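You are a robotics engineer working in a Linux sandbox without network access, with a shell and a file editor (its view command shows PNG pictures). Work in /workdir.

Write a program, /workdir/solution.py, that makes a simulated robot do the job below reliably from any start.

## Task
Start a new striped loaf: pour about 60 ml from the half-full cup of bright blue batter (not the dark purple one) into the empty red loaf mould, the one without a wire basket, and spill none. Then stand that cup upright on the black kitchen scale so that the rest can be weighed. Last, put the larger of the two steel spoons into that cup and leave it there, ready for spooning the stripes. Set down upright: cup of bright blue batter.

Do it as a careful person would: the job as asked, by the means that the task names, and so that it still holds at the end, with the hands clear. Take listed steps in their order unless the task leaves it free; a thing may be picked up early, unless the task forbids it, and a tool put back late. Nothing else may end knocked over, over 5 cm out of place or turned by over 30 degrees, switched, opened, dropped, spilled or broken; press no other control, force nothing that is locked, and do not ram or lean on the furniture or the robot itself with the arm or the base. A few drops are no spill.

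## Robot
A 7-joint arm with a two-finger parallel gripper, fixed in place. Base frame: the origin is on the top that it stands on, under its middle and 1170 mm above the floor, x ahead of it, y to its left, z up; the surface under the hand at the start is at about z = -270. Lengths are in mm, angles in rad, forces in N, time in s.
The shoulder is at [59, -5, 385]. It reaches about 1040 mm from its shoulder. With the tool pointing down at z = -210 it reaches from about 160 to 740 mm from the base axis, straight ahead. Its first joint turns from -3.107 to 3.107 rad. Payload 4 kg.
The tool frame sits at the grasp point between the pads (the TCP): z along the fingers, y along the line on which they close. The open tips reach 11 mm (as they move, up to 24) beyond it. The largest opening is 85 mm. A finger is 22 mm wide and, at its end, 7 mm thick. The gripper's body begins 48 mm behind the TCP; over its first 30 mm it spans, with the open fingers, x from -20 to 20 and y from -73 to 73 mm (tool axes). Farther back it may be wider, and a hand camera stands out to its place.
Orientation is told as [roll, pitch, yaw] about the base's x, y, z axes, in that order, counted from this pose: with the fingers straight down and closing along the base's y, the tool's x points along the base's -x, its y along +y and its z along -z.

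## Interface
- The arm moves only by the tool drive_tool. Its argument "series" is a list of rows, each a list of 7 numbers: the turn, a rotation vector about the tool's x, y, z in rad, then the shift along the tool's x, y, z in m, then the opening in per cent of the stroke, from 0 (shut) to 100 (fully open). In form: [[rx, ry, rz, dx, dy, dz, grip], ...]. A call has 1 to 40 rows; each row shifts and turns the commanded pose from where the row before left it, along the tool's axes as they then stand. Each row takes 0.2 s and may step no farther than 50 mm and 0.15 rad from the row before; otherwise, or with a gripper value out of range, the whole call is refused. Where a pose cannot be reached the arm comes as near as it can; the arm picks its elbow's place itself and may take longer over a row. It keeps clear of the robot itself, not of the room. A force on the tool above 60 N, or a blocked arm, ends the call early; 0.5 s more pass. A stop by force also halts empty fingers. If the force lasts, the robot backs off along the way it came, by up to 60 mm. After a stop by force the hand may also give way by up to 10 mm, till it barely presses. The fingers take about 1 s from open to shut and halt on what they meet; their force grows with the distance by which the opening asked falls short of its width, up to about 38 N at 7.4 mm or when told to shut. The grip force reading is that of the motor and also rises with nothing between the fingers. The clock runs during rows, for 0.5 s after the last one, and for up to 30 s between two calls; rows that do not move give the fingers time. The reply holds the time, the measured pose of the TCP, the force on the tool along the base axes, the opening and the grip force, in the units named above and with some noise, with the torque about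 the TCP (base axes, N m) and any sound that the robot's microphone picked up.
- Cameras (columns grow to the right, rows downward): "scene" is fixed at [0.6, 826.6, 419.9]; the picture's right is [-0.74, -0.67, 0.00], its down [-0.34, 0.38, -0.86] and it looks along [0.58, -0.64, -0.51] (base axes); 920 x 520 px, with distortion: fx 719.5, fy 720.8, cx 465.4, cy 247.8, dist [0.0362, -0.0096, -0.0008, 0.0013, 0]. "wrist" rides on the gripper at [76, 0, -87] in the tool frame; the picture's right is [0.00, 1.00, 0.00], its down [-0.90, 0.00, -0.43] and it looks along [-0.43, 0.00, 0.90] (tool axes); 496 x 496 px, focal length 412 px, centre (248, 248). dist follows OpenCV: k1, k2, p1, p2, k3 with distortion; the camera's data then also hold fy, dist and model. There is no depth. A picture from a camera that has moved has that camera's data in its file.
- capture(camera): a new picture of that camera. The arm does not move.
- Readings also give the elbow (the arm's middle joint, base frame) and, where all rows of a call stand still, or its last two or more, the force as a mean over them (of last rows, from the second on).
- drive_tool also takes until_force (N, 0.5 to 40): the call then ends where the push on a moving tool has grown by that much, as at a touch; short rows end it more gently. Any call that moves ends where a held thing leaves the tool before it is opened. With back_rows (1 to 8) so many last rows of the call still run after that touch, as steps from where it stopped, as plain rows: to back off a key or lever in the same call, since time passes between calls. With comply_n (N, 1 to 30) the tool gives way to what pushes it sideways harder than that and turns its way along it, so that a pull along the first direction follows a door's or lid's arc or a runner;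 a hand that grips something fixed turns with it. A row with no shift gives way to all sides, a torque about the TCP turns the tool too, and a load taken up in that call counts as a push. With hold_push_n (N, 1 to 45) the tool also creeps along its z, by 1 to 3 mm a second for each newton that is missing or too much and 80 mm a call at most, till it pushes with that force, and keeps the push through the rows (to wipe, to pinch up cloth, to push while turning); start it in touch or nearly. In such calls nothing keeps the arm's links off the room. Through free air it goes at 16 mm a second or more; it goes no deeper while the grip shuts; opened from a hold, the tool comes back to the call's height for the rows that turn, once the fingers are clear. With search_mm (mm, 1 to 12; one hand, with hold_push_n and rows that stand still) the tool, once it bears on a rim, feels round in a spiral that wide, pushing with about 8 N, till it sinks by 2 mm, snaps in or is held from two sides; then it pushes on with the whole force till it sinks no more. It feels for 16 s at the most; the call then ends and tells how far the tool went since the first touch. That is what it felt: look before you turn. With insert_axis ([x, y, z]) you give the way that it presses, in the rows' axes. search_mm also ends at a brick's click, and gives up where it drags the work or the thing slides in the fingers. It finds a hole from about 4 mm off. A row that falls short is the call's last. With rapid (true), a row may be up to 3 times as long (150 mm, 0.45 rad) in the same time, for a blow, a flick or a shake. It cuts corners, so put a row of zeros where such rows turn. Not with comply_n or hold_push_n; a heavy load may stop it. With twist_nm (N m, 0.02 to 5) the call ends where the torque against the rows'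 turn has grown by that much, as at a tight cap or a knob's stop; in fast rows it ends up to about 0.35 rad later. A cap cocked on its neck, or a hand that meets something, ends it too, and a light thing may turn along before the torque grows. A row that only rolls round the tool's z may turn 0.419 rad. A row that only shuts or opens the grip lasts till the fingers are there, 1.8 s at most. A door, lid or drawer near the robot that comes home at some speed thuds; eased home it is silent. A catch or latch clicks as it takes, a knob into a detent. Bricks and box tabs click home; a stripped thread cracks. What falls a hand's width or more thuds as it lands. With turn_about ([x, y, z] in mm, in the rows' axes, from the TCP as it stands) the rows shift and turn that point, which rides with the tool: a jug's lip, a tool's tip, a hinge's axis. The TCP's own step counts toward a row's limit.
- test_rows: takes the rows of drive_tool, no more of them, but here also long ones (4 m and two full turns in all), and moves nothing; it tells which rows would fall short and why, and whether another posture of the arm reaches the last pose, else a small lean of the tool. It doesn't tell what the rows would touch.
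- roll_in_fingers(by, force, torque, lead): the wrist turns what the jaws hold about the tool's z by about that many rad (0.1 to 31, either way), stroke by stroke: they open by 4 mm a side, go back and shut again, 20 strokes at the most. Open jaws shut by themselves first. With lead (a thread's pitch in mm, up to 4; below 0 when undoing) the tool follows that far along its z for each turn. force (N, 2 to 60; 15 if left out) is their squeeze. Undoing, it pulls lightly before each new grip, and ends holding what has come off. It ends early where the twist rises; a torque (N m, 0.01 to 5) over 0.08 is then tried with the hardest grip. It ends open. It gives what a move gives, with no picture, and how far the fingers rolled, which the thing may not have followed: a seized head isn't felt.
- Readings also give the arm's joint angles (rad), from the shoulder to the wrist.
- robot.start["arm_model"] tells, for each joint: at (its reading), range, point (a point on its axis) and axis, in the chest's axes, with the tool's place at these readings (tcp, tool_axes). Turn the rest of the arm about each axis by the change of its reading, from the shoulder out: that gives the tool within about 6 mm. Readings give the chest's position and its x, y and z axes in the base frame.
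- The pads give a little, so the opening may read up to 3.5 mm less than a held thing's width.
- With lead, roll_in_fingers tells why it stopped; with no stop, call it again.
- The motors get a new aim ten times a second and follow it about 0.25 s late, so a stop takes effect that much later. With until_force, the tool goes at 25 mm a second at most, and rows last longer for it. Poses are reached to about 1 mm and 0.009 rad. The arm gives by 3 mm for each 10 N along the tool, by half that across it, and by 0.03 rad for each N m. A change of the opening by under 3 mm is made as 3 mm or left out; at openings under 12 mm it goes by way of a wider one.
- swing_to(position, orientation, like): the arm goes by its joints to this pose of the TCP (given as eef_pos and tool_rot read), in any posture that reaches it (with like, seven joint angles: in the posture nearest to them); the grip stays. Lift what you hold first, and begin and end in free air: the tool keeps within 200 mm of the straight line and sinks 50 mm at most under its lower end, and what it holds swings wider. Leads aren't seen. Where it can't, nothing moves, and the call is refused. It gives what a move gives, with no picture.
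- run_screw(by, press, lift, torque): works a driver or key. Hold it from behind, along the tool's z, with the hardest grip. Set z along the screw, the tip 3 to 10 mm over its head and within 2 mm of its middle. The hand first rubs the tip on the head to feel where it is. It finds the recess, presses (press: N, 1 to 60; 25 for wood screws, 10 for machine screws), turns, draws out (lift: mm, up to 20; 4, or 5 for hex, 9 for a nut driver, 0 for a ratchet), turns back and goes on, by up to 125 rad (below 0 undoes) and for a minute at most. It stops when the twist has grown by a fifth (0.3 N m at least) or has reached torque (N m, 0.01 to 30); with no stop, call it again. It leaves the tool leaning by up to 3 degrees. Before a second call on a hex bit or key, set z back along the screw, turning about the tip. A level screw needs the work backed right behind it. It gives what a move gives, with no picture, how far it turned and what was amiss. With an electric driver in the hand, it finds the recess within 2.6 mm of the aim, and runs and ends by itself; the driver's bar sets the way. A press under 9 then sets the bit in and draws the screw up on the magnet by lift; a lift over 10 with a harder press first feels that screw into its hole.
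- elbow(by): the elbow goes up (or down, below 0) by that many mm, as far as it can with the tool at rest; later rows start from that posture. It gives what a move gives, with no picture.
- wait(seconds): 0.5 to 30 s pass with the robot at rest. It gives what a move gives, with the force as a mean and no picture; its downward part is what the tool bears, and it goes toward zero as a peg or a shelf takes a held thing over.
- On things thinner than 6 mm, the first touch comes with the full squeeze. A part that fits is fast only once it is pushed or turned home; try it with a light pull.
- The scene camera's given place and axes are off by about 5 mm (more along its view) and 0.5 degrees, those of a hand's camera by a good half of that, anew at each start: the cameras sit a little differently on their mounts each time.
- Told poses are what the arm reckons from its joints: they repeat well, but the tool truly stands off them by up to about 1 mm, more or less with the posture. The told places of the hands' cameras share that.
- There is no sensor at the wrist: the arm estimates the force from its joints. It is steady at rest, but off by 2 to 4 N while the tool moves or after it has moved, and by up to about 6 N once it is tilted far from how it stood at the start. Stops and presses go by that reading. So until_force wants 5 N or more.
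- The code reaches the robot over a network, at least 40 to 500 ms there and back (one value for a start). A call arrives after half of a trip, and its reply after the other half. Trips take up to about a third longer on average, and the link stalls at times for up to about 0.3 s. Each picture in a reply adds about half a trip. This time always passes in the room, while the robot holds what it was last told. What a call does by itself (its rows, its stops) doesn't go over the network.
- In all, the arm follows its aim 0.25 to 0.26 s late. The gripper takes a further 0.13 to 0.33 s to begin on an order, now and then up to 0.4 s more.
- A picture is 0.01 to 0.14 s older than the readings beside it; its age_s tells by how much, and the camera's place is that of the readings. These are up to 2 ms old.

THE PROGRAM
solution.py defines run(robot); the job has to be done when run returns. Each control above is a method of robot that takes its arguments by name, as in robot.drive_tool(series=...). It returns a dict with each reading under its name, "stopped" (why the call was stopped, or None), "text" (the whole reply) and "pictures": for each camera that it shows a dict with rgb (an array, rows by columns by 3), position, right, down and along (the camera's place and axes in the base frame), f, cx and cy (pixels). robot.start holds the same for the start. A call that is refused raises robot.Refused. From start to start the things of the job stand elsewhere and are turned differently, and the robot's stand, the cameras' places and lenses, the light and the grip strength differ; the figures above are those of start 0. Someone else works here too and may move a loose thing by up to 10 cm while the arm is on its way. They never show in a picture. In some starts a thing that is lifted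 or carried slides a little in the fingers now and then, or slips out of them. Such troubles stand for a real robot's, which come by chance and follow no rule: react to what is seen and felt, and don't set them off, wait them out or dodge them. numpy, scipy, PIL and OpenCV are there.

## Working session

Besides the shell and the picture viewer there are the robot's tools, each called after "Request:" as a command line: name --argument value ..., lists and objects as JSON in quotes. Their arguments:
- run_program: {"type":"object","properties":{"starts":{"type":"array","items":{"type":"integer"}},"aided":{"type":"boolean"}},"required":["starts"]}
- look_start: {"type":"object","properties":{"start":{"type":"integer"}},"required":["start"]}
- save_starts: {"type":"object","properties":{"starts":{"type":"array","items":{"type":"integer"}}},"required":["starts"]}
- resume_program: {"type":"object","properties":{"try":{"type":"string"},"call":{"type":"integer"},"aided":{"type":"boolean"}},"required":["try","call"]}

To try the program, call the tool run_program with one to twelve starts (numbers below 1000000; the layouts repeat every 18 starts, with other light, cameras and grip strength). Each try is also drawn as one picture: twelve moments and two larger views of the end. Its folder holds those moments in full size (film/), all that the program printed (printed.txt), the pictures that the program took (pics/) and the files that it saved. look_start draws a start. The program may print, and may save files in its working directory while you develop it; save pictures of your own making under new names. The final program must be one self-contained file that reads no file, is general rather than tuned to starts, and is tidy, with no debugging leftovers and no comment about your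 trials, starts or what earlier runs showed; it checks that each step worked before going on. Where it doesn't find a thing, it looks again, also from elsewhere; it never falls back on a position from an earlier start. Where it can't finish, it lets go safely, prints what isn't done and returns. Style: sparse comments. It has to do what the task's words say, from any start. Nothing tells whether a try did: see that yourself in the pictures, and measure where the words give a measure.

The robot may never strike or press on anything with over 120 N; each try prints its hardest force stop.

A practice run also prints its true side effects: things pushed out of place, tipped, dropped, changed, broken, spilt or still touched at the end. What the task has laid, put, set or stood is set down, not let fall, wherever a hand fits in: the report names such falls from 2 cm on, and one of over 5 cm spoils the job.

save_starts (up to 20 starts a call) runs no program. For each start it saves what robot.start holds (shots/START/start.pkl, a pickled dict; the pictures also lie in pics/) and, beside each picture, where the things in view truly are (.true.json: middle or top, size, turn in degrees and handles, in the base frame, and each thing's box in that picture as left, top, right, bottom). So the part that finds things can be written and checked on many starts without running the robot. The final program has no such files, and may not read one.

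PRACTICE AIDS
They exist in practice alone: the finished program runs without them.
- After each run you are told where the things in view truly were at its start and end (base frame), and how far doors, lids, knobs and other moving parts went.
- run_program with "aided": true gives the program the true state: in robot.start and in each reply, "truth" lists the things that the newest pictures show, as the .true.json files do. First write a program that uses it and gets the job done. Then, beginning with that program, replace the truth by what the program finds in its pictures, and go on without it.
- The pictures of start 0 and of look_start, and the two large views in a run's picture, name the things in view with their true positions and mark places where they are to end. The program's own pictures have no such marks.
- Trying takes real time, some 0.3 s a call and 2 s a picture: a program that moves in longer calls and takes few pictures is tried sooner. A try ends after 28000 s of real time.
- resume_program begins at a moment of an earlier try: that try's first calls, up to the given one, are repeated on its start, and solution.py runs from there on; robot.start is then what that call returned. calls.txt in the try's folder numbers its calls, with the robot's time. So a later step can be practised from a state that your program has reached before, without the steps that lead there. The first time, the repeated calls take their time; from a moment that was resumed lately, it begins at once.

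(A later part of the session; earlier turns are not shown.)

View /tmp/a.png

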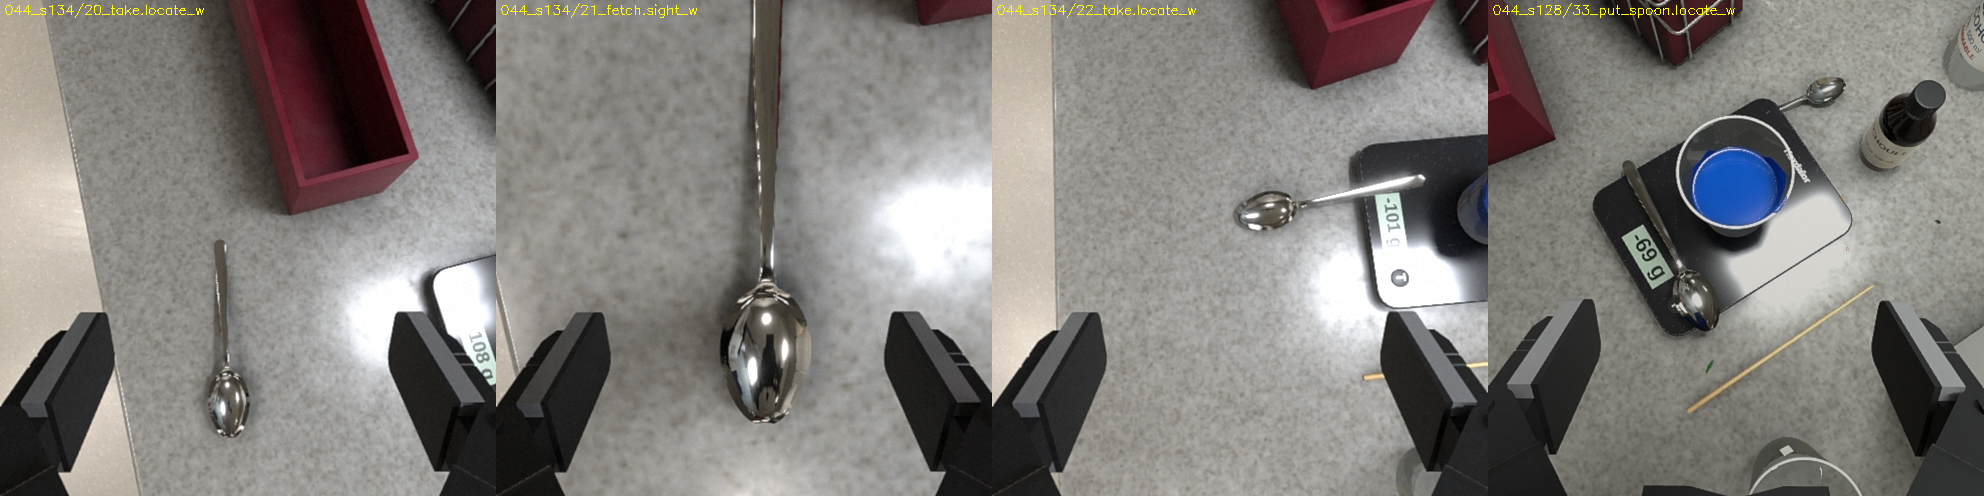

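```bash
cd /workdir; ls; wc -l src/*.py; cat src/e3_spoon.py
```

```text
build.sh
dev
final.sh
old
pics
runs
shots
solution.py
src
start0
  139 src/a_kin.py
  174 src/b_arm.py
  206 src/c_see.py
   98 src/d_cup.py
   60 src/d_spoon.py
   65 src/e1_bench.py
  183 src/e2_cup.py
  224 src/e3_spoon.py
   91 src/f_run.py
 1240 total


SPOON_PITCH, HOVER = rad(65), 135.0
STAGES = np.array([(400, 480, COUNTER), (340, 480, COUNTER), (470, 545, COUNTER), (370, 565, COUNTER)])
# Grips: the place along the spoon, the hand's heading from that of the bowl, and its dip.
LAST_GRIP = (-22, 0, rad(45))
SHIFT_GRIPS = [(0, turned, rad(dip)) for dip in (90, 70, 58, 46, 38) for turned in (0, np.pi)] + [LAST_GRIP]
LIFTS, SKEWS, SHARES = (8, 42, 135), (0, 12, -12, 24, -24, 34, -34), (1, 0.75, 0.5, 0)
FINGERTIPS = np.array([11, 7, 23.5])


class Spoon:
    """The large spoon; a pose of it is its middle and its axes, the first of which points to the bowl."""

    def __init__(self, bench, cup):
        self.bench, self.arm, self.cup = bench, bench.arm, cup
        self.near = self.held = self.way_back = None

    def boxes(self):
        return [*self.bench.boxes(), cup_box(self.cup.rim)]

    def locate(self):
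        for view in self.bench.views("spoon", self.near):
            for box in (self.bench.mould, cup_box(self.cup.rim), *self.bench.others):
                view.hide(box.corners())
            xy, yaw, score = find_spoon(view)
            if score > 0.3:
                pose, fit = self.refine(view, (np.r_[xy, COUNTER], turn(yaw * UP)))
                if score + fit > 0.85:
                    self.near = xy
                    return pose
        return None

    @staticmethod
    def refine(view, pose):
        (middle, axes), fit = fit_spoon(view, pose, 10 * UP, np.array([6, 6, 0, 0.42, 0, 0.075]))
        return (middle + 10 * (axes[:, 2] - UP), turn(yaw_of(axes[:, 0]) * UP)), fit

    @staticmethod
    def grip(pose, grip, above=0.0):
        """The tool's pose with the lowest corners of the pads beside the handle, just over the counter."""
        (middle, axes), (along, turned, dip) = pose, grip
        azimuth = yaw_of(axes[:, 0]) + turned
        p = middle + along * axes[:, 0] - 10 * np.cos(dip) * heading(azimuth)
        return np.r_[p[:2], COUNTER + 23.5 * np.sin(dip) + 11 * np.cos(dip) + 1.3 + above], aim(azimuth, dip)

    def plan(self, pose, grips, lifts=(8,), skews=(0,), shares=(1,)):
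        """A grip and a way, as low as can be, that bring the spoon near and turn its bowl away from the robot.

        At the limit of its reach the hand comes askew, and the closing pads swing the spoon into line.
        """
        arm, boxes, (middle, axes) = self.arm, self.boxes(), pose
        front = max(600, (middle + SPOON @ axes.T)[:, 1].max() - 10)

        @cache
        def hovers(grip, opening):
            return [q for q in arm.postures(*self.grip(pose, grip, HOVER), boxes)
                    if arm.rehearse(q, [self.grip(pose, grip)], boxes, opening) is not None]

        for lift, skew, share, stage in product(lifts, rad(skews), shares, STAGES):
            opening = 34 + 20 * abs(np.tan(skew))
            swivel = share * wrap(bearing(stage) - yaw_of(axes[:, 0]) - skew)
            way = [(middle + k * (stage - middle), turn(k * swivel * UP) @ axes) for k in np.linspace(0, 1, 6)]
            outlines = np.array([p + (lift - 8) * UP + SPOON @ (turn(skew * UP) @ R).T for p, R in way[1:]])
            if min(box.distance(outlines).min() for box in boxes) < 12 or outlines[-1, :, 1].max() > front:
                continue
            for grip in ((along, turned + skew, dip) for along, turned, dip in grips):
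                poses = [self.grip(pose, grip)] + [self.grip(step, grip, lift) for step in way]
                for hover in hovers(grip, opening):
                    if arm.rehearse(hover, poses, boxes, opening) is not None:
                        return grip, opening, hover, poses[2:]
        return None

    def sight(self, pose):
        """The spoon's pose from close by. Pushed along its length it still fits fairly well, so that is tried too."""
        view = self.arm.look()
        pushed = fit_spoon(view, pose, 10 * UP, np.array([105, 6, 0, 0, 0, 0.04]))[0]
        here, there = self.refine(view, pose), self.refine(view, pushed)
        found, fit = there if there[1] > here[1] + 0.04 else here
        if fit < 0.33 or np.linalg.norm(found[0] - pose[0]) > 20:
            raise Setback("the spoon is no longer where it lay")
        return found

    def fetch(self, pose, grip, opening, hover, way):
        arm = self.arm
        arm.go(hover)
        clear = (height for height in (45, 65, 90)
                 if arm.rehearse(hover, [self.grip(pose, grip, height - 8)], self.boxes()) is not None)
        arm.glide(*self.grip(pose, grip, next(clear, HOVER)))
        pose = self.sight(pose)
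        arm.jaws(opening)
        arm.glide(*self.grip(pose, grip, 8), speed=60)
        arm.move(*self.grip(pose, grip), speed=15, until_force=8)
        arm.jaws(0, 4)
        self.held, self.way_back = (arm.R.T @ (pose[0] - arm.p), arm.R.T @ pose[1]), None
        if not 1.2 < arm.gap < 14:
            raise Setback("the fingers missed the spoon's handle")
        arm.glide(np.r_[arm.p[:2], way[0][0][2]], speed=30)
        for step in way:
            arm.glide(*step, speed=120, spin=0.7)
            self.near = arm.p

    def plan_drag(self, pose):
        """A posture over one end of the spoon, the pose that presses the shut fingers on it, and a clear shift."""
        arm, boxes, (middle, axes) = self.arm, self.boxes(), pose
        outline = middle + SPOON @ axes.T
        least = min(12, *(box.distance(outline).min() - 1 for box in boxes))
        skews = rad(sorted(range(-48, 49, 6), key=abs))
        for along, roll, dip, skew in product((68, 80, -75), rad([0, -90, 90]), rad([70, 58, 46, 38]), skews):
            spot = middle + along * axes[:, 0]
            R = aim(bearing(spot) + skew, dip, roll)
            p = spot + 4 * UP + R @ (np.sign(R[2].round(1)) * FINGERTIPS)
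            for hover, stage in product(arm.postures(p + HOVER * UP, R, boxes), STAGES):
                shift = 110 * unit(stage - middle)
                way = outline + np.linspace(0, shift, 8)[:, None]
                if (min(box.distance(way).min() for box in boxes) > least
                        and arm.rehearse(hover, [(p, R), (p + shift, R)], boxes, 0) is not None):
                    return hover, (p, R), shift
        raise Trouble("the spoon is out of reach")

    def drag(self, hover, pressed, shift):
        arm, (p, R) = self.arm, pressed
        arm.go(hover)
        arm.jaws(0)
        arm.glide(p + 18 * UP, R, speed=80)
        arm.move(p - 3 * UP, speed=8, until_force=6)
        arm.move(arm.p + shift - 1.5 * UP, speed=50)
        self.near = self.near + shift[:2]
        arm.move(arm.p + HOVER * UP)
        arm.jaws(85)

    def check(self):
        """See how the spoon sits in the fingers; it must be held by its edges, with either side up."""
        arm = self.arm
        if arm.gap < 6:
            raise Setback("the spoon has turned in the fingers")
        view, pivot, reach = arm.look(), np.array([LAST_GRIP[0], 0, 10]), np.array([8, 0.5, 0, 0.42, 0.25, 0.05])
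        pinch, axes = arm.p + arm.R @ (self.held[0] + self.held[1] @ pivot), arm.R @ self.held[1]
        fits = [fit_spoon(view, (pinch - side @ pivot, side), pivot, reach) for side in (axes, axes * [1, -1, -1])]
        (middle, axes), fit = max(fits, key=lambda fit: fit[1])
        if fit < 0.3:
            raise Setback("the spoon has slid in the fingers")
        self.held = arm.R.T @ (middle - arm.p), arm.R.T @ axes
        return view

    def dipped(self, azimuth, depth, ahead=0):
        """The tool's pose that holds the spoon steeply, its tip this deep in the cup."""
        R = aim(azimuth, SPOON_PITCH + np.arctan2(self.held[1][0, 0], self.held[1][2, 0]))
        tip = self.cup.rim + (6 + 0.1 * depth + ahead) * heading(azimuth) - depth * UP
        return tip - R @ (self.held[0] + self.held[1] @ SPOON_TIP), R

    def approach(self):
        """The heading and the posture over the cup that are the shortest clear swing away."""
        arm, options = self.arm, []
        for azimuth in bearing(self.cup.rim) + rad(np.arange(55, 120, 15)):
            way = [self.dipped(azimuth, depth) for depth in (-20, DEPTH)]
            for hover in arm.postures(*self.dipped(azimuth, -45, 45)):
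                room = min(arm.clearance(q, self.boxes()) for q in np.linspace(arm.q, hover, 14))
                if room > 10 and arm.rehearse(hover, way) is not None:
                    options.append((min(room, 40) - 20 * np.abs(hover - arm.q).sum(), azimuth, hover))
        if not options:
            raise Setback("the spoon cannot be brought over the cup from here")
        return max(options, key=lambda option: option[0])[1:]

    def sight_cup(self, view):
        rim, _, seen = fit_rim(view, self.cup.rim, UP, standing=True)
        if seen < 0.4:
            raise Setback("the cup is no longer where it stood")
        self.cup.rim = rim

    def take(self):
        """Move the spoon to a better place until the grip that serves for the cup is possible; False if it is gone."""
        for _ in range(7):
            pose = self.locate()
            if pose is None:
                return False
            plan = self.plan(pose, [LAST_GRIP])
            if plan:
                self.fetch(pose, *plan)
                return True
            plan = self.plan(pose, SHIFT_GRIPS, LIFTS, SKEWS, SHARES)
            if plan:
                self.fetch(pose, *plan)
                self.let_go()
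            else:
                self.drag(*self.plan_drag(pose))
        raise Trouble("the spoon could not be brought within reach")

    def put_in_cup(self):
        arm = self.arm
        self.check()
        arm.glide(arm.p + 110 * UP)
        azimuth, hover = self.approach()
        self.way_back = arm.q
        arm.swing(hover)
        self.sight_cup(self.check())
        arm.glide(*self.dipped(azimuth, -20), speed=70)
        arm.glide(*self.dipped(azimuth, 45), speed=50)
        arm.move(*self.dipped(azimuth, DEPTH - 8), speed=20, until_force=6)
        self.release(-arm.R[:, 2])

    def in_cup(self, view):
        self.sight_cup(view)
        return handle_score(view, self.cup.rim) > 0.46

    def release(self, away):
        arm = self.arm
        arm.jaws(35, 4)
        self.held = None
        arm.move(arm.p + 60 * away, speed=60)
        arm.opening = 85.0
        arm.move(arm.p + 60 * UP)

    def let_go(self):
        """Lay the spoon on the counter, if it is still in the hand."""
        arm = self.arm
        if arm.gap > 1.2:
            if self.way_back is not None:
                arm.move(np.r_[arm.p[:2], max(arm.p[2], 25)])
                arm.swing(self.way_back)
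            low = np.abs(arm.R[2]) @ FINGERTIPS
            arm.move(np.r_[arm.p[:2], COUNTER + low + 9], speed=100)
            arm.move(np.r_[arm.p[:2], COUNTER + low + 1.3], speed=15, until_force=6)
        self.release(UP)
```

```bash
cd /workdir; cat src/d_spoon.py; cat dev/hov2.py; cat dev/hh.py
```

```text
# Half of the spoon's outline as it lies, from the handle's end to the bowl's tip: along, across, height.
SPOON = np.array([[-94.5, 0, 2], [-92.5, 4, 2], [-88, 6, 2], [-70, 6, 4], [-50, 5.2, 6.5], [-25, 4.5, 9.5],
                  [0, 3.2, 14], [22, 2.7, 15.5], [32, 3.5, 16], [36, 8.5, 15], [42, 14.3, 15], [50, 18.1, 14],
                  [62, 19.8, 14], [72, 18, 14], [82, 14.3, 14], [90, 8.5, 14], [94, 0, 13.5]])
SPOON_TIP = SPOON[-1]


def spoon_strips():
    """Points just inside, just outside and well outside the spoon's outline, every 5 mm along it."""
    whole = np.vstack([SPOON, SPOON[-2::-1] * [1, -1, 1]])
    lengths = np.r_[0, np.linalg.norm(np.diff(whole, axis=0), axis=1).cumsum()]
    before, after = (np.column_stack([np.interp(np.arange(2, lengths[-1], 5) + shift, lengths, k) for k in whole.T])
                     for shift in (-1, 1))
    return (before + after) / 2 + unit(np.cross(UP, after - before)) * np.array([-0.7, 0.7, 2.1])[:, None, None]


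def edge_scores(view, strips, origins, axes):
    """For each pose of an outline, how well it follows edges that have plain ground beyond them."""
    pixels = view.pixels(origins[:, None, None] + np.einsum("nij,spj->nspi", axes, strips, optimize=True))
    inner, outer, beyond = np.moveaxis(np.stack([pick(plane, pixels) for plane in view.shades], -1), 1, 0)
    edge, clutter = (np.minimum(np.abs(other - outer).mean(-1) / 0.3, 1) for other in (inner, beyond))
    seen = pick(view.clear, pixels).min(1)
    return ((edge - 0.6 * clutter) * seen).sum(1) / np.maximum(seen.sum(1), 0.6 * strips.shape[1])


def fit_spoon(view, spoon, pivot, reach):
    """Refine the spoon's middle and axes, shifted along and turned about its axes as far as the reach says."""
    strips, step = spoon_strips() - pivot, np.array([1.5, 1.0, 1.5, 0.1, 0.012, 0.012])

    def poses(changes):
        changes = np.atleast_2d(changes) * step * (np.array(reach) > 0)
        return spoon[0] + (pivot + changes[:, :3]) @ spoon[1].T, spoon[1] @ turn(changes[:, 3:])

    def cost(changes):
        # A pitch is hard to tell from a roll, so it has to earn its place.
        return 0.35 * step[4] * np.abs(changes[..., 4]) - edge_scores(view, strips, *poses(changes))

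    grid = np.array(list(product(*(np.arange(-count, count + 1) for count in reach // step))))
    best = grid[cost(grid).argmin()]
    fit = minimize(lambda x: cost(x)[0], best, method="Nelder-Mead",
                   options={"initial_simplex": best + np.eye(7, 6) - 0.3, "maxfev": 250})
    (origin,), (axes,) = poses(fit.x)
    return (origin - axes @ pivot, axes), -fit.fun


def handle_score(view, rim):
    """How well a spoon's handle shows that rises from the bottom of the cup and leans on its rim."""
    strips = spoon_strips()
    strips = strips[:, strips[0, :, 0] < 20] - SPOON_TIP
    tips = at_height(np.mgrid[-28:29:2.8, -28:29:2.8].reshape(2, -1).T, -DEPTH)
    tips = tips[np.hypot(tips[:, 0], tips[:, 1]) < 29]
    best = 0.0
    for rests in np.split((BORE - 2) * ring(UP, rad(np.arange(0, 360, 1.5))), 20):
        along = unit(tips - rests[:, None]).reshape(-1, 3)
        across = unit(np.cross(UP, along))
        axes = np.stack([along, across, np.cross(along, across)], -1)
        best = max(best, edge_scores(view, strips, rim + np.tile(tips, (len(rests), 1)), axes).max())
    return best
exec(open('/workdir/dev/hh.py').read())
from multiprocessing import Pool
R=[r for r in load('dev/hov.pkl') if r[4]>.3]
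def get(f,m):return view(f,0) if f.endswith('pkl') else pview(f,m)
def test(w,pose):
    a,fa=Spoon.refine(w,pose)
    g,_=fit_spoon(w,pose,10*UP,np.array([105,6,0,0,0,.04]))
    b,fb=Spoon.refine(w,g)
    return fa,fb,np.linalg.norm(b[0]-a[0]),a
def one(i):
    b,m,p0,p1,f1=R[i];w=get(b,m);t=time.process_time();rng=np.random.default_rng(i)
    real=test(w,p0)[:3];t=time.process_time()-t
    sh=np.array([rng.choice([-1,1])*rng.uniform(15,100),rng.uniform(-7,7),0])
    fa,fb,d,a=test(w,(p1[0]+p1[1]@sh,p1[1]))
    return b[5:30],real,(sh[0],fa,fb,d,np.linalg.norm(a[0]-p1[0])),t
with Pool(4) as P:O=P.map(one,range(len(R)))
pickle.dump(O,open('dev/hov2.pkl','wb'))
print('time',np.mean([o[3] for o in O]))
print('real: other fit over 6 mm away')
for o in O:
    if o[1][2]>6:print(o[0],np.round(o[1],2))
S=np.array([o[2] for o in O]);acc=S[S[:,1]>.33]
print('shifted: accepted by old check',len(acc),'of',len(S));print(acc[np.argsort(acc[:,2]-acc[:,1])][:25])
import pickle,json,glob,time,sys,os
for _f in sorted(glob.glob('/workdir/src/*.py')):exec(open(_f).read())
np.set_printoptions(precision=2,suppress=True,linewidth=170)
def note(*a):pass
def load(f):return pickle.load(open(f,'rb'))
def truth(s):
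    t={}
    for f in glob.glob(f'/workdir/shots/{s%18}/pics/*.true.json'):t.update({x['name']:x for x in json.load(open(f))['things']})
    return t
def dy(a,b,m=360):return round((np.degrees(a)-b+m/2)%m-m/2,1)
class Fake:
    def __init__(s,n):s.start=load(f'/workdir/shots/{n%18}/start.pkl')
    def capture(s,camera):return {'pictures':{camera:s.pic}}
def view(f,n):
    r=Fake(n);a=Arm(r)
    if f is None:r.pic=r.start['pictures']['scene']
    else:
        d=load(f);r.pic=d['pic'];a.p,a.R,a.q,a.gap,a.mount=d['p'],d['R'],d['q'],d['gap'],d['mount']
    return a.look('scene' if r.pic['rgb'].shape[1]!=496 else 'wrist')
_t0=truth
def truth(s):
    t=_t0(s);P=t['kitchen scale pan']['top'];t['kitchen scale']={'centre':[P[0],P[1]+18,-260],'yaw':180};return t
def pview(f,mount=np.zeros(3),gap=85.0,n=0):
    r=Fake(n);a=Arm(r);j=json.load(open(f[:-4]+'.json'));j['rgb']=cv2.imread(f)[...,::-1].copy();r.pic=j
    if j['rgb'].shape[1]!=496:return a.look('scene')
    w=r.start['pictures']['wrist'];C=np.array([w['right'],w['down'],w['along']]).T;rel=a.R.T@C
    a.R=Rotation.from_matrix(np.array([j['right'],j['down'],j['along']]).T@rel.T).as_matrix();a.p=np.array(j['position'])-a.R@CAMERA
    a.gap,a.mount=gap,mount
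    return a.look()
def pmount(d):return find_mount([pview(f) for f in sorted(glob.glob(d+'/pics/*_wrist.png'))[2:0:-1]])
```

```bash
cd /workdir; cat src/b_arm.py src/e1_bench.py src/f_run.py
```

```text
class Box:
    """An upright box: middle, half sizes, the heading of its first side and the radius of its corners."""

    def __init__(self, middle, half, yaw=0.0, corner=0.0):
        self.middle, self.half, self.yaw, self.corner = np.array(middle, float), np.array(half, float), yaw, corner
        self.axes = turn(yaw * UP)

    @classmethod
    def between(cls, low, high):
        return cls(np.add(high, low) / 2, np.subtract(high, low) / 2)

    def distance(self, points):
        beyond = np.abs((points - self.middle) @ self.axes) - self.half
        aside = np.linalg.norm(np.maximum(beyond[..., :2] + self.corner, 0), axis=-1) - self.corner
        return np.hypot(np.maximum(aside, 0), np.maximum(beyond[..., 2], 0))

    def corners(self):
        return self.middle + (np.mgrid[-1:2:2, -1:2:2, -1:2:2].reshape(3, -1).T * self.half) @ self.axes.T


LAMP = Box.between([210, -215, 555], [515, 255, 1500])
KEEP_OUT = [LAMP,
            Box.between([-500, -400, COUNTER], [195, 210, 10]),
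            Box.between([195, -400, COUNTER], [1200, -45, -40]),
            Box.between([515, -45, COUNTER], [1200, 215, -155]),
            Box.between([-500, -400, -1200], [1500, 660, COUNTER])]
CROWDED = Box.between([-500, -400, COUNTER], [1500, 660, -140])
CAMERA = np.array([76.0, 0.0, -87.0])
HAND = np.array([[0, 0, z, 47] for z in (-309, -260, -210, -160)] + [[0, 0, -105, 41]]
                + [[76, y, -102, 19] for y in (-30, 0, 30)] + [[0, y, -62, 20] for y in (-50, 50)], float)


class Arm:
    def __init__(self, robot):
        self.robot = robot
        self.kin = Kinematics(robot.start)
        self.opening, self.mount = 85.0, np.zeros(3)
        self.read(robot.start)

    def read(self, reply):
        self.p = np.array(reply["eef_pos"], float)
        self.R = Rotation.from_euler("xyz", reply["tool_rot"]).as_matrix() @ TOOL_DOWN
        self.q = np.array(reply["joint angles"], float)
        self.gap, self.squeeze, self.stopped = reply["finger_gap"], reply["grasp_force"], reply["stopped"]

    def rows(self, poses):
        p, R, series = self.p, self.R, []
        for p_next, R_next in poses:
            step = np.r_[R.T @ turn_between(R, R_next), R.T @ (p_next - p) / 1000, self.opening / 0.85]
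            series.append(np.minimum(step, 100).tolist())
            p, R = p_next, R_next
        return series

    def follow(self, poses, **stops):
        """Drive through the poses; False if the arm was stopped on the way."""
        for first in range(0, len(poses), 40):
            self.read(self.robot.drive_tool(series=self.rows(poses[first:first + 40]), **stops))
            if self.stopped:
                return False
        return True

    def move(self, p, R=None, speed=150, spin=0.5, **stops):
        goal = (np.array(p, float), self.R if R is None else R)
        return self.follow(line((self.p, self.R), goal, speed, spin), **stops)

    def glide(self, p, R=None, **how):
        if not self.move(p, R, **how):
            raise Setback(f"the arm was stopped: {self.stopped}")

    def jaws(self, opening, rows=2):
        self.opening = float(np.clip(opening, 0, 85))
        self.follow([(self.p, self.R)] * rows)

    def raise_elbow(self):
        self.read(self.robot.elbow(by=150))

    def wait(self, seconds):
        self.read(self.robot.wait(seconds=seconds))

    def look(self, camera="wrist"):
        view = View(self.robot.capture(camera=camera)["pictures"][camera], self.p, self.R)
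        if camera == "wrist":
            view.origin = self.p + self.R @ CAMERA + self.mount @ view.axes
            inner, tip = self.gap / 2 - 1, 27 - 0.15 * self.gap
            finger = np.array([[x, y, z] for x in (-13, 13)
                               for y, z in ((inner, tip), (inner + 12, tip), (inner, -60), (inner + 36, -45))])
            for side in (-1, 1):
                view.hide(self.p + (finger * [1, side, 1]) @ self.R.T)
        else:
            for point, radius in zip(*self.body(self.q)):
                view.hide(point + 1.3 * radius * ring(unit(point - view.origin), np.linspace(0, 6, 12)))
        return view

    def body(self, q, opening=85):
        """Balls that stand for the links, the hand, its camera and its fingers."""
        p, R, joints, _ = self.kin.forward(q)
        hand = np.vstack([HAND, [[0, side * (opening / 2 + out), z, 14]
                                 for side in (-1, 1) for out, z in ((5, 0), (15, -28))]])
        links = np.vstack([np.linspace(joints[1], joints[3], 6), np.linspace(joints[3], joints[5], 5)])
        return np.vstack([links, p + hand[:, :3] @ R.T]), np.r_[np.full(11, 55.0), hand[:, 3]]

    def clearance(self, q, boxes=(), opening=85):
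        points, radii = self.body(q, opening)
        return min((box.distance(points) - radii).min() for box in (*KEEP_OUT, *boxes))

    def rehearse(self, q, poses, boxes=(), opening=85):
        """The posture after straight moves from q through the poses; None if they are out of reach or touch a box."""
        last = self.kin.forward(q)[:2]
        for pose in poses:
            for step in line(last, pose, 350, 1.2):
                q = self.kin.solve(*step, q)
                if q is None or abs(q[5]) > 1.9 or q[3] < 0.15 or self.clearance(q, boxes, opening) < 0:
                    return None
            last = pose
        return q

    def postures(self, p, R, boxes=()):
        """Postures that reach the pose without touching anything, the most comfortable first."""
        found = []
        for swivel in (0.1, 0.3, 0.55, 0.85, -0.2):
            for q in self.kin.postures(p, R, swivel):
                if abs(q[5]) < 1.85 and self.clearance(q, boxes) > 3:
                    strain = abs(swivel - 0.1) + 3 * max(0.35 - self.kin.margin(q), 0) + 2 * max(0.3 - abs(q[5]), 0)
                    found.append((strain + 0.1 * np.abs(q - self.q).sum(), q))
        return [q for _, q in sorted(found, key=lambda f: f[0])]

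    def swing(self, goal):
        """Go by the joints, in pieces short enough for the arm to take the straight way."""
        for q in np.linspace(self.q, goal, int(np.abs(goal - self.q).max() / 0.9) + 2)[1:]:
            p, R = self.kin.forward(q)[:2]
            angles = Rotation.from_matrix(R @ TOOL_DOWN).as_euler("xyz")
            try:
                self.read(self.robot.swing_to(position=p.tolist(), orientation=angles.tolist(), like=q.tolist()))
            except self.robot.Refused:
                self.move(p, R)
            if self.stopped:
                raise Setback(f"the arm was stopped: {self.stopped}")

    def hub(self, q):
        """A posture clear of everything, with the wrist as in q."""
        return self.kin.mirror(np.r_[1.6, 1.4, 0.4, 0.7, q[4:]])

    def go(self, goal):
        """Swing to a posture over the things on the counter, by way of the hub if need be."""
        for route in ([goal], [self.hub(self.q), goal], [self.hub(goal), goal],
                      [self.hub(self.q), self.hub(goal), goal]):
            way = np.vstack([np.linspace(a, b, 16) for a, b in zip([self.q] + route, route)])
            room = [self.clearance(q, [CROWDED]) for q in way]
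            if min(room) >= min(25, room[0] - 5, room[-1] - 5):
                break
        for q in route:
            self.swing(q)

    def peer(self, target, azimuth, distance):
        """Look down at a place with the hand camera; None if no posture does that."""
        for dip, turned in ((55, 0), (45, 0), (55, -0.5), (45, 0.5)):
            R = aim(azimuth + turned, rad(dip))
            found = self.postures(target - R @ (CAMERA + distance * np.array([-0.33, 0, 0.94])), R, [CROWDED])
            if found:
                self.go(found[0])
                return self.look()
        return None

    def get_ready(self):
        """Turn the elbow out from under or beside the lamp, and see how the hand camera sits."""
        first = self.look()
        if self.kin.forward(self.q)[2][3, 1] < 170 and abs(self.q[1]) > 1.2:
            self.swing(np.r_[self.q[0], np.sign(self.q[1]) * 1.46, self.q[2:]])
        hub = self.hub(self.q)
        self.swing(np.r_[hub[0], self.q[1:]])
        self.swing(hub)
        self.mount = find_mount([self.look(), first])


LOOKOUTS = {"mould": [(740, 370), (620, 480), (760, 280), (560, 330)],
            "scale": [(410, 220), (480, 300), (350, 320)],
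            "spare cup": [(260, 320), (190, 340), (220, 420)],
            "cup": [(440, 420), (360, 480), (560, 480), (400, 280), (600, 340)],
            "spoon": [(560, 510), (430, 490), (700, 510), (330, 470), (480, 370), (680, 340), (300, 300), (280, 220)]}


class Bench:
    """What stands where on the counter."""

    def __init__(self, arm):
        self.arm = arm
        self.mould = self.scale = None
        self.others = []
        self.outset = arm.look("scene")

    def views(self, name, near=None):
        """Pictures from one lookout after another."""
        for x, y in ([] if near is None else [near[:2]]) + LOOKOUTS[name]:
            view = self.arm.peer(np.array([x, y, COUNTER + 30]), bearing((x, y)) - rad(60), 400)
            if view:
                yield view

    def locate(self, name, finder, least):
        seen = []
        for view in self.views(name):
            seen.append(view)
            box, score = finder(seen)
            if score > least and len(seen) > 1:
                return box
        raise Trouble(f"the {name} was not found")

    def survey(self):
        self.mould = self.locate("mould", find_mould, 0.6)
        self.scale = self.locate("scale", find_scale, 0.45)
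        spares = (find_cup(view, blue=False) for view in self.views("spare cup"))
        self.others = next(([cup_box(rim)] for rim, score in spares if score > 0.15), [])

    def changed(self, rim):
        """Whether the mould or the scale has been moved; if so, its new place is noted. The cup's rim is given."""
        view = self.arm.look("scene")
        view.hide(cup_box(rim).corners())
        mould, scale = (trace(box, self.outset, view) for box in (self.mould, self.scale))
        self.mould, self.scale = mould or self.mould, scale or self.scale
        return bool(mould or scale)

    def mould_axis(self):
        """The heading along the mould towards the robot."""
        return self.mould.yaw + np.pi * (np.cos(self.mould.yaw - bearing(self.mould.middle)) > 0)

    def pouring_place(self):
        return self.mould.middle + 50 * heading(self.mould_axis())

    def poured(self):
        view = self.arm.peer(self.pouring_place() - 40 * UP, self.mould_axis() + np.pi, 380)
        return pool_volume(view or next(self.views("mould", self.mould.middle)), self.mould)

    def boxes(self):
        return [self.mould, self.scale, *self.others]

    def pan(self):
        """Where the cup's rim is when it stands in the middle of the scale's pan."""
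        return np.r_[(self.scale.middle - 18 * heading(self.scale.yaw))[:2], PAN_TOP + CUP_HEIGHT]


TILT, TILT_FILL, ML_PER_DEGREE = 92.7, 212.5, 2.5
POUR, WEIGH, PUT_SPOON = "pour 60 ml into the mould", "stand the cup on the scale", "put the large spoon in the cup"


class Job:
    def __init__(self, robot):
        self.arm = Arm(robot)
        self.bench = Bench(self.arm)
        self.cup = Cup(self.bench)
        self.spoon = Spoon(self.bench, self.cup)
        self.done = dict.fromkeys((POUR, WEIGH, PUT_SPOON), False)

    def let_go(self):
        """Put down what is in the hand, if anything, and lift the hand clear."""
        if not (self.cup.held or self.spoon.held):
            self.arm.move(np.r_[self.arm.p[:2], max(self.arm.p[2], -70)])
            return self.arm.jaws(85)
        for _ in range(3):
            with suppress(Setback):
                return (self.cup if self.cup.held else self.spoon).let_go()
        raise Trouble("what is in the hand could not be put down")

    def attempt(self, step, *arguments):
        for _ in range(15):
            try:
                return step(*arguments)
            except Setback as setback:
                print(f"Trying again: {setback}.")
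                self.let_go()
        raise Trouble("it went wrong too often")

    def pour(self, extra):
        """Tilting to the same angle again adds next to nothing, so a pour that was cut short can be repeated."""
        self.done[WEIGH] = False
        self.cup.take()
        self.cup.bring_to_mould()
        self.cup.pour(TILT + np.clip((TILT_FILL - self.cup.filled) / ML_PER_DEGREE, -12, 12) + extra)

    def weigh(self):
        cup = self.cup
        self.done[WEIGH] = not cup.held and cup.on_pan()
        if not self.done[WEIGH]:
            if not cup.held:
                cup.take()
            cup.bring_to_scale()
            cup.stand(self.bench.pan())
            self.done[WEIGH] = cup.on_pan()
        if not self.done[WEIGH]:
            raise Setback("the cup is not on the pan")

    def put_spoon(self):
        spoon = self.spoon
        if spoon.near is not None:
            self.weigh()
        if spoon.take():
            spoon.put_in_cup()
            if not spoon.in_cup(self.arm.look()):
                raise Setback("the spoon is not in the cup")
        elif not spoon.in_cup(self.cup.locate()):
            raise Trouble("the large spoon was not found")

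    def work(self):
        self.arm.get_ready()
        self.bench.survey()
        extra = 0.0
        for _ in range(3):
            self.attempt(self.pour, extra)
            self.attempt(self.weigh)
            amount = self.attempt(self.bench.poured)
            if amount > 47:
                break
            extra += min((57 - amount) / ML_PER_DEGREE, 10)
        else:
            raise Trouble("too little batter is in the mould")
        self.done[POUR] = True
        self.attempt(self.put_spoon)
        self.done[PUT_SPOON] = True


def run(robot):
    job = Job(robot)
    try:
        job.work()
    except (Trouble, robot.Refused) as trouble:
        print(f"Stopping: {trouble}.")
        with suppress(Trouble, robot.Refused):
            job.let_go()
    undone = [step for step, done in job.done.items() if not done]
    print(f"Not done: {'; '.join(undone)}." if undone else "Done.")
```

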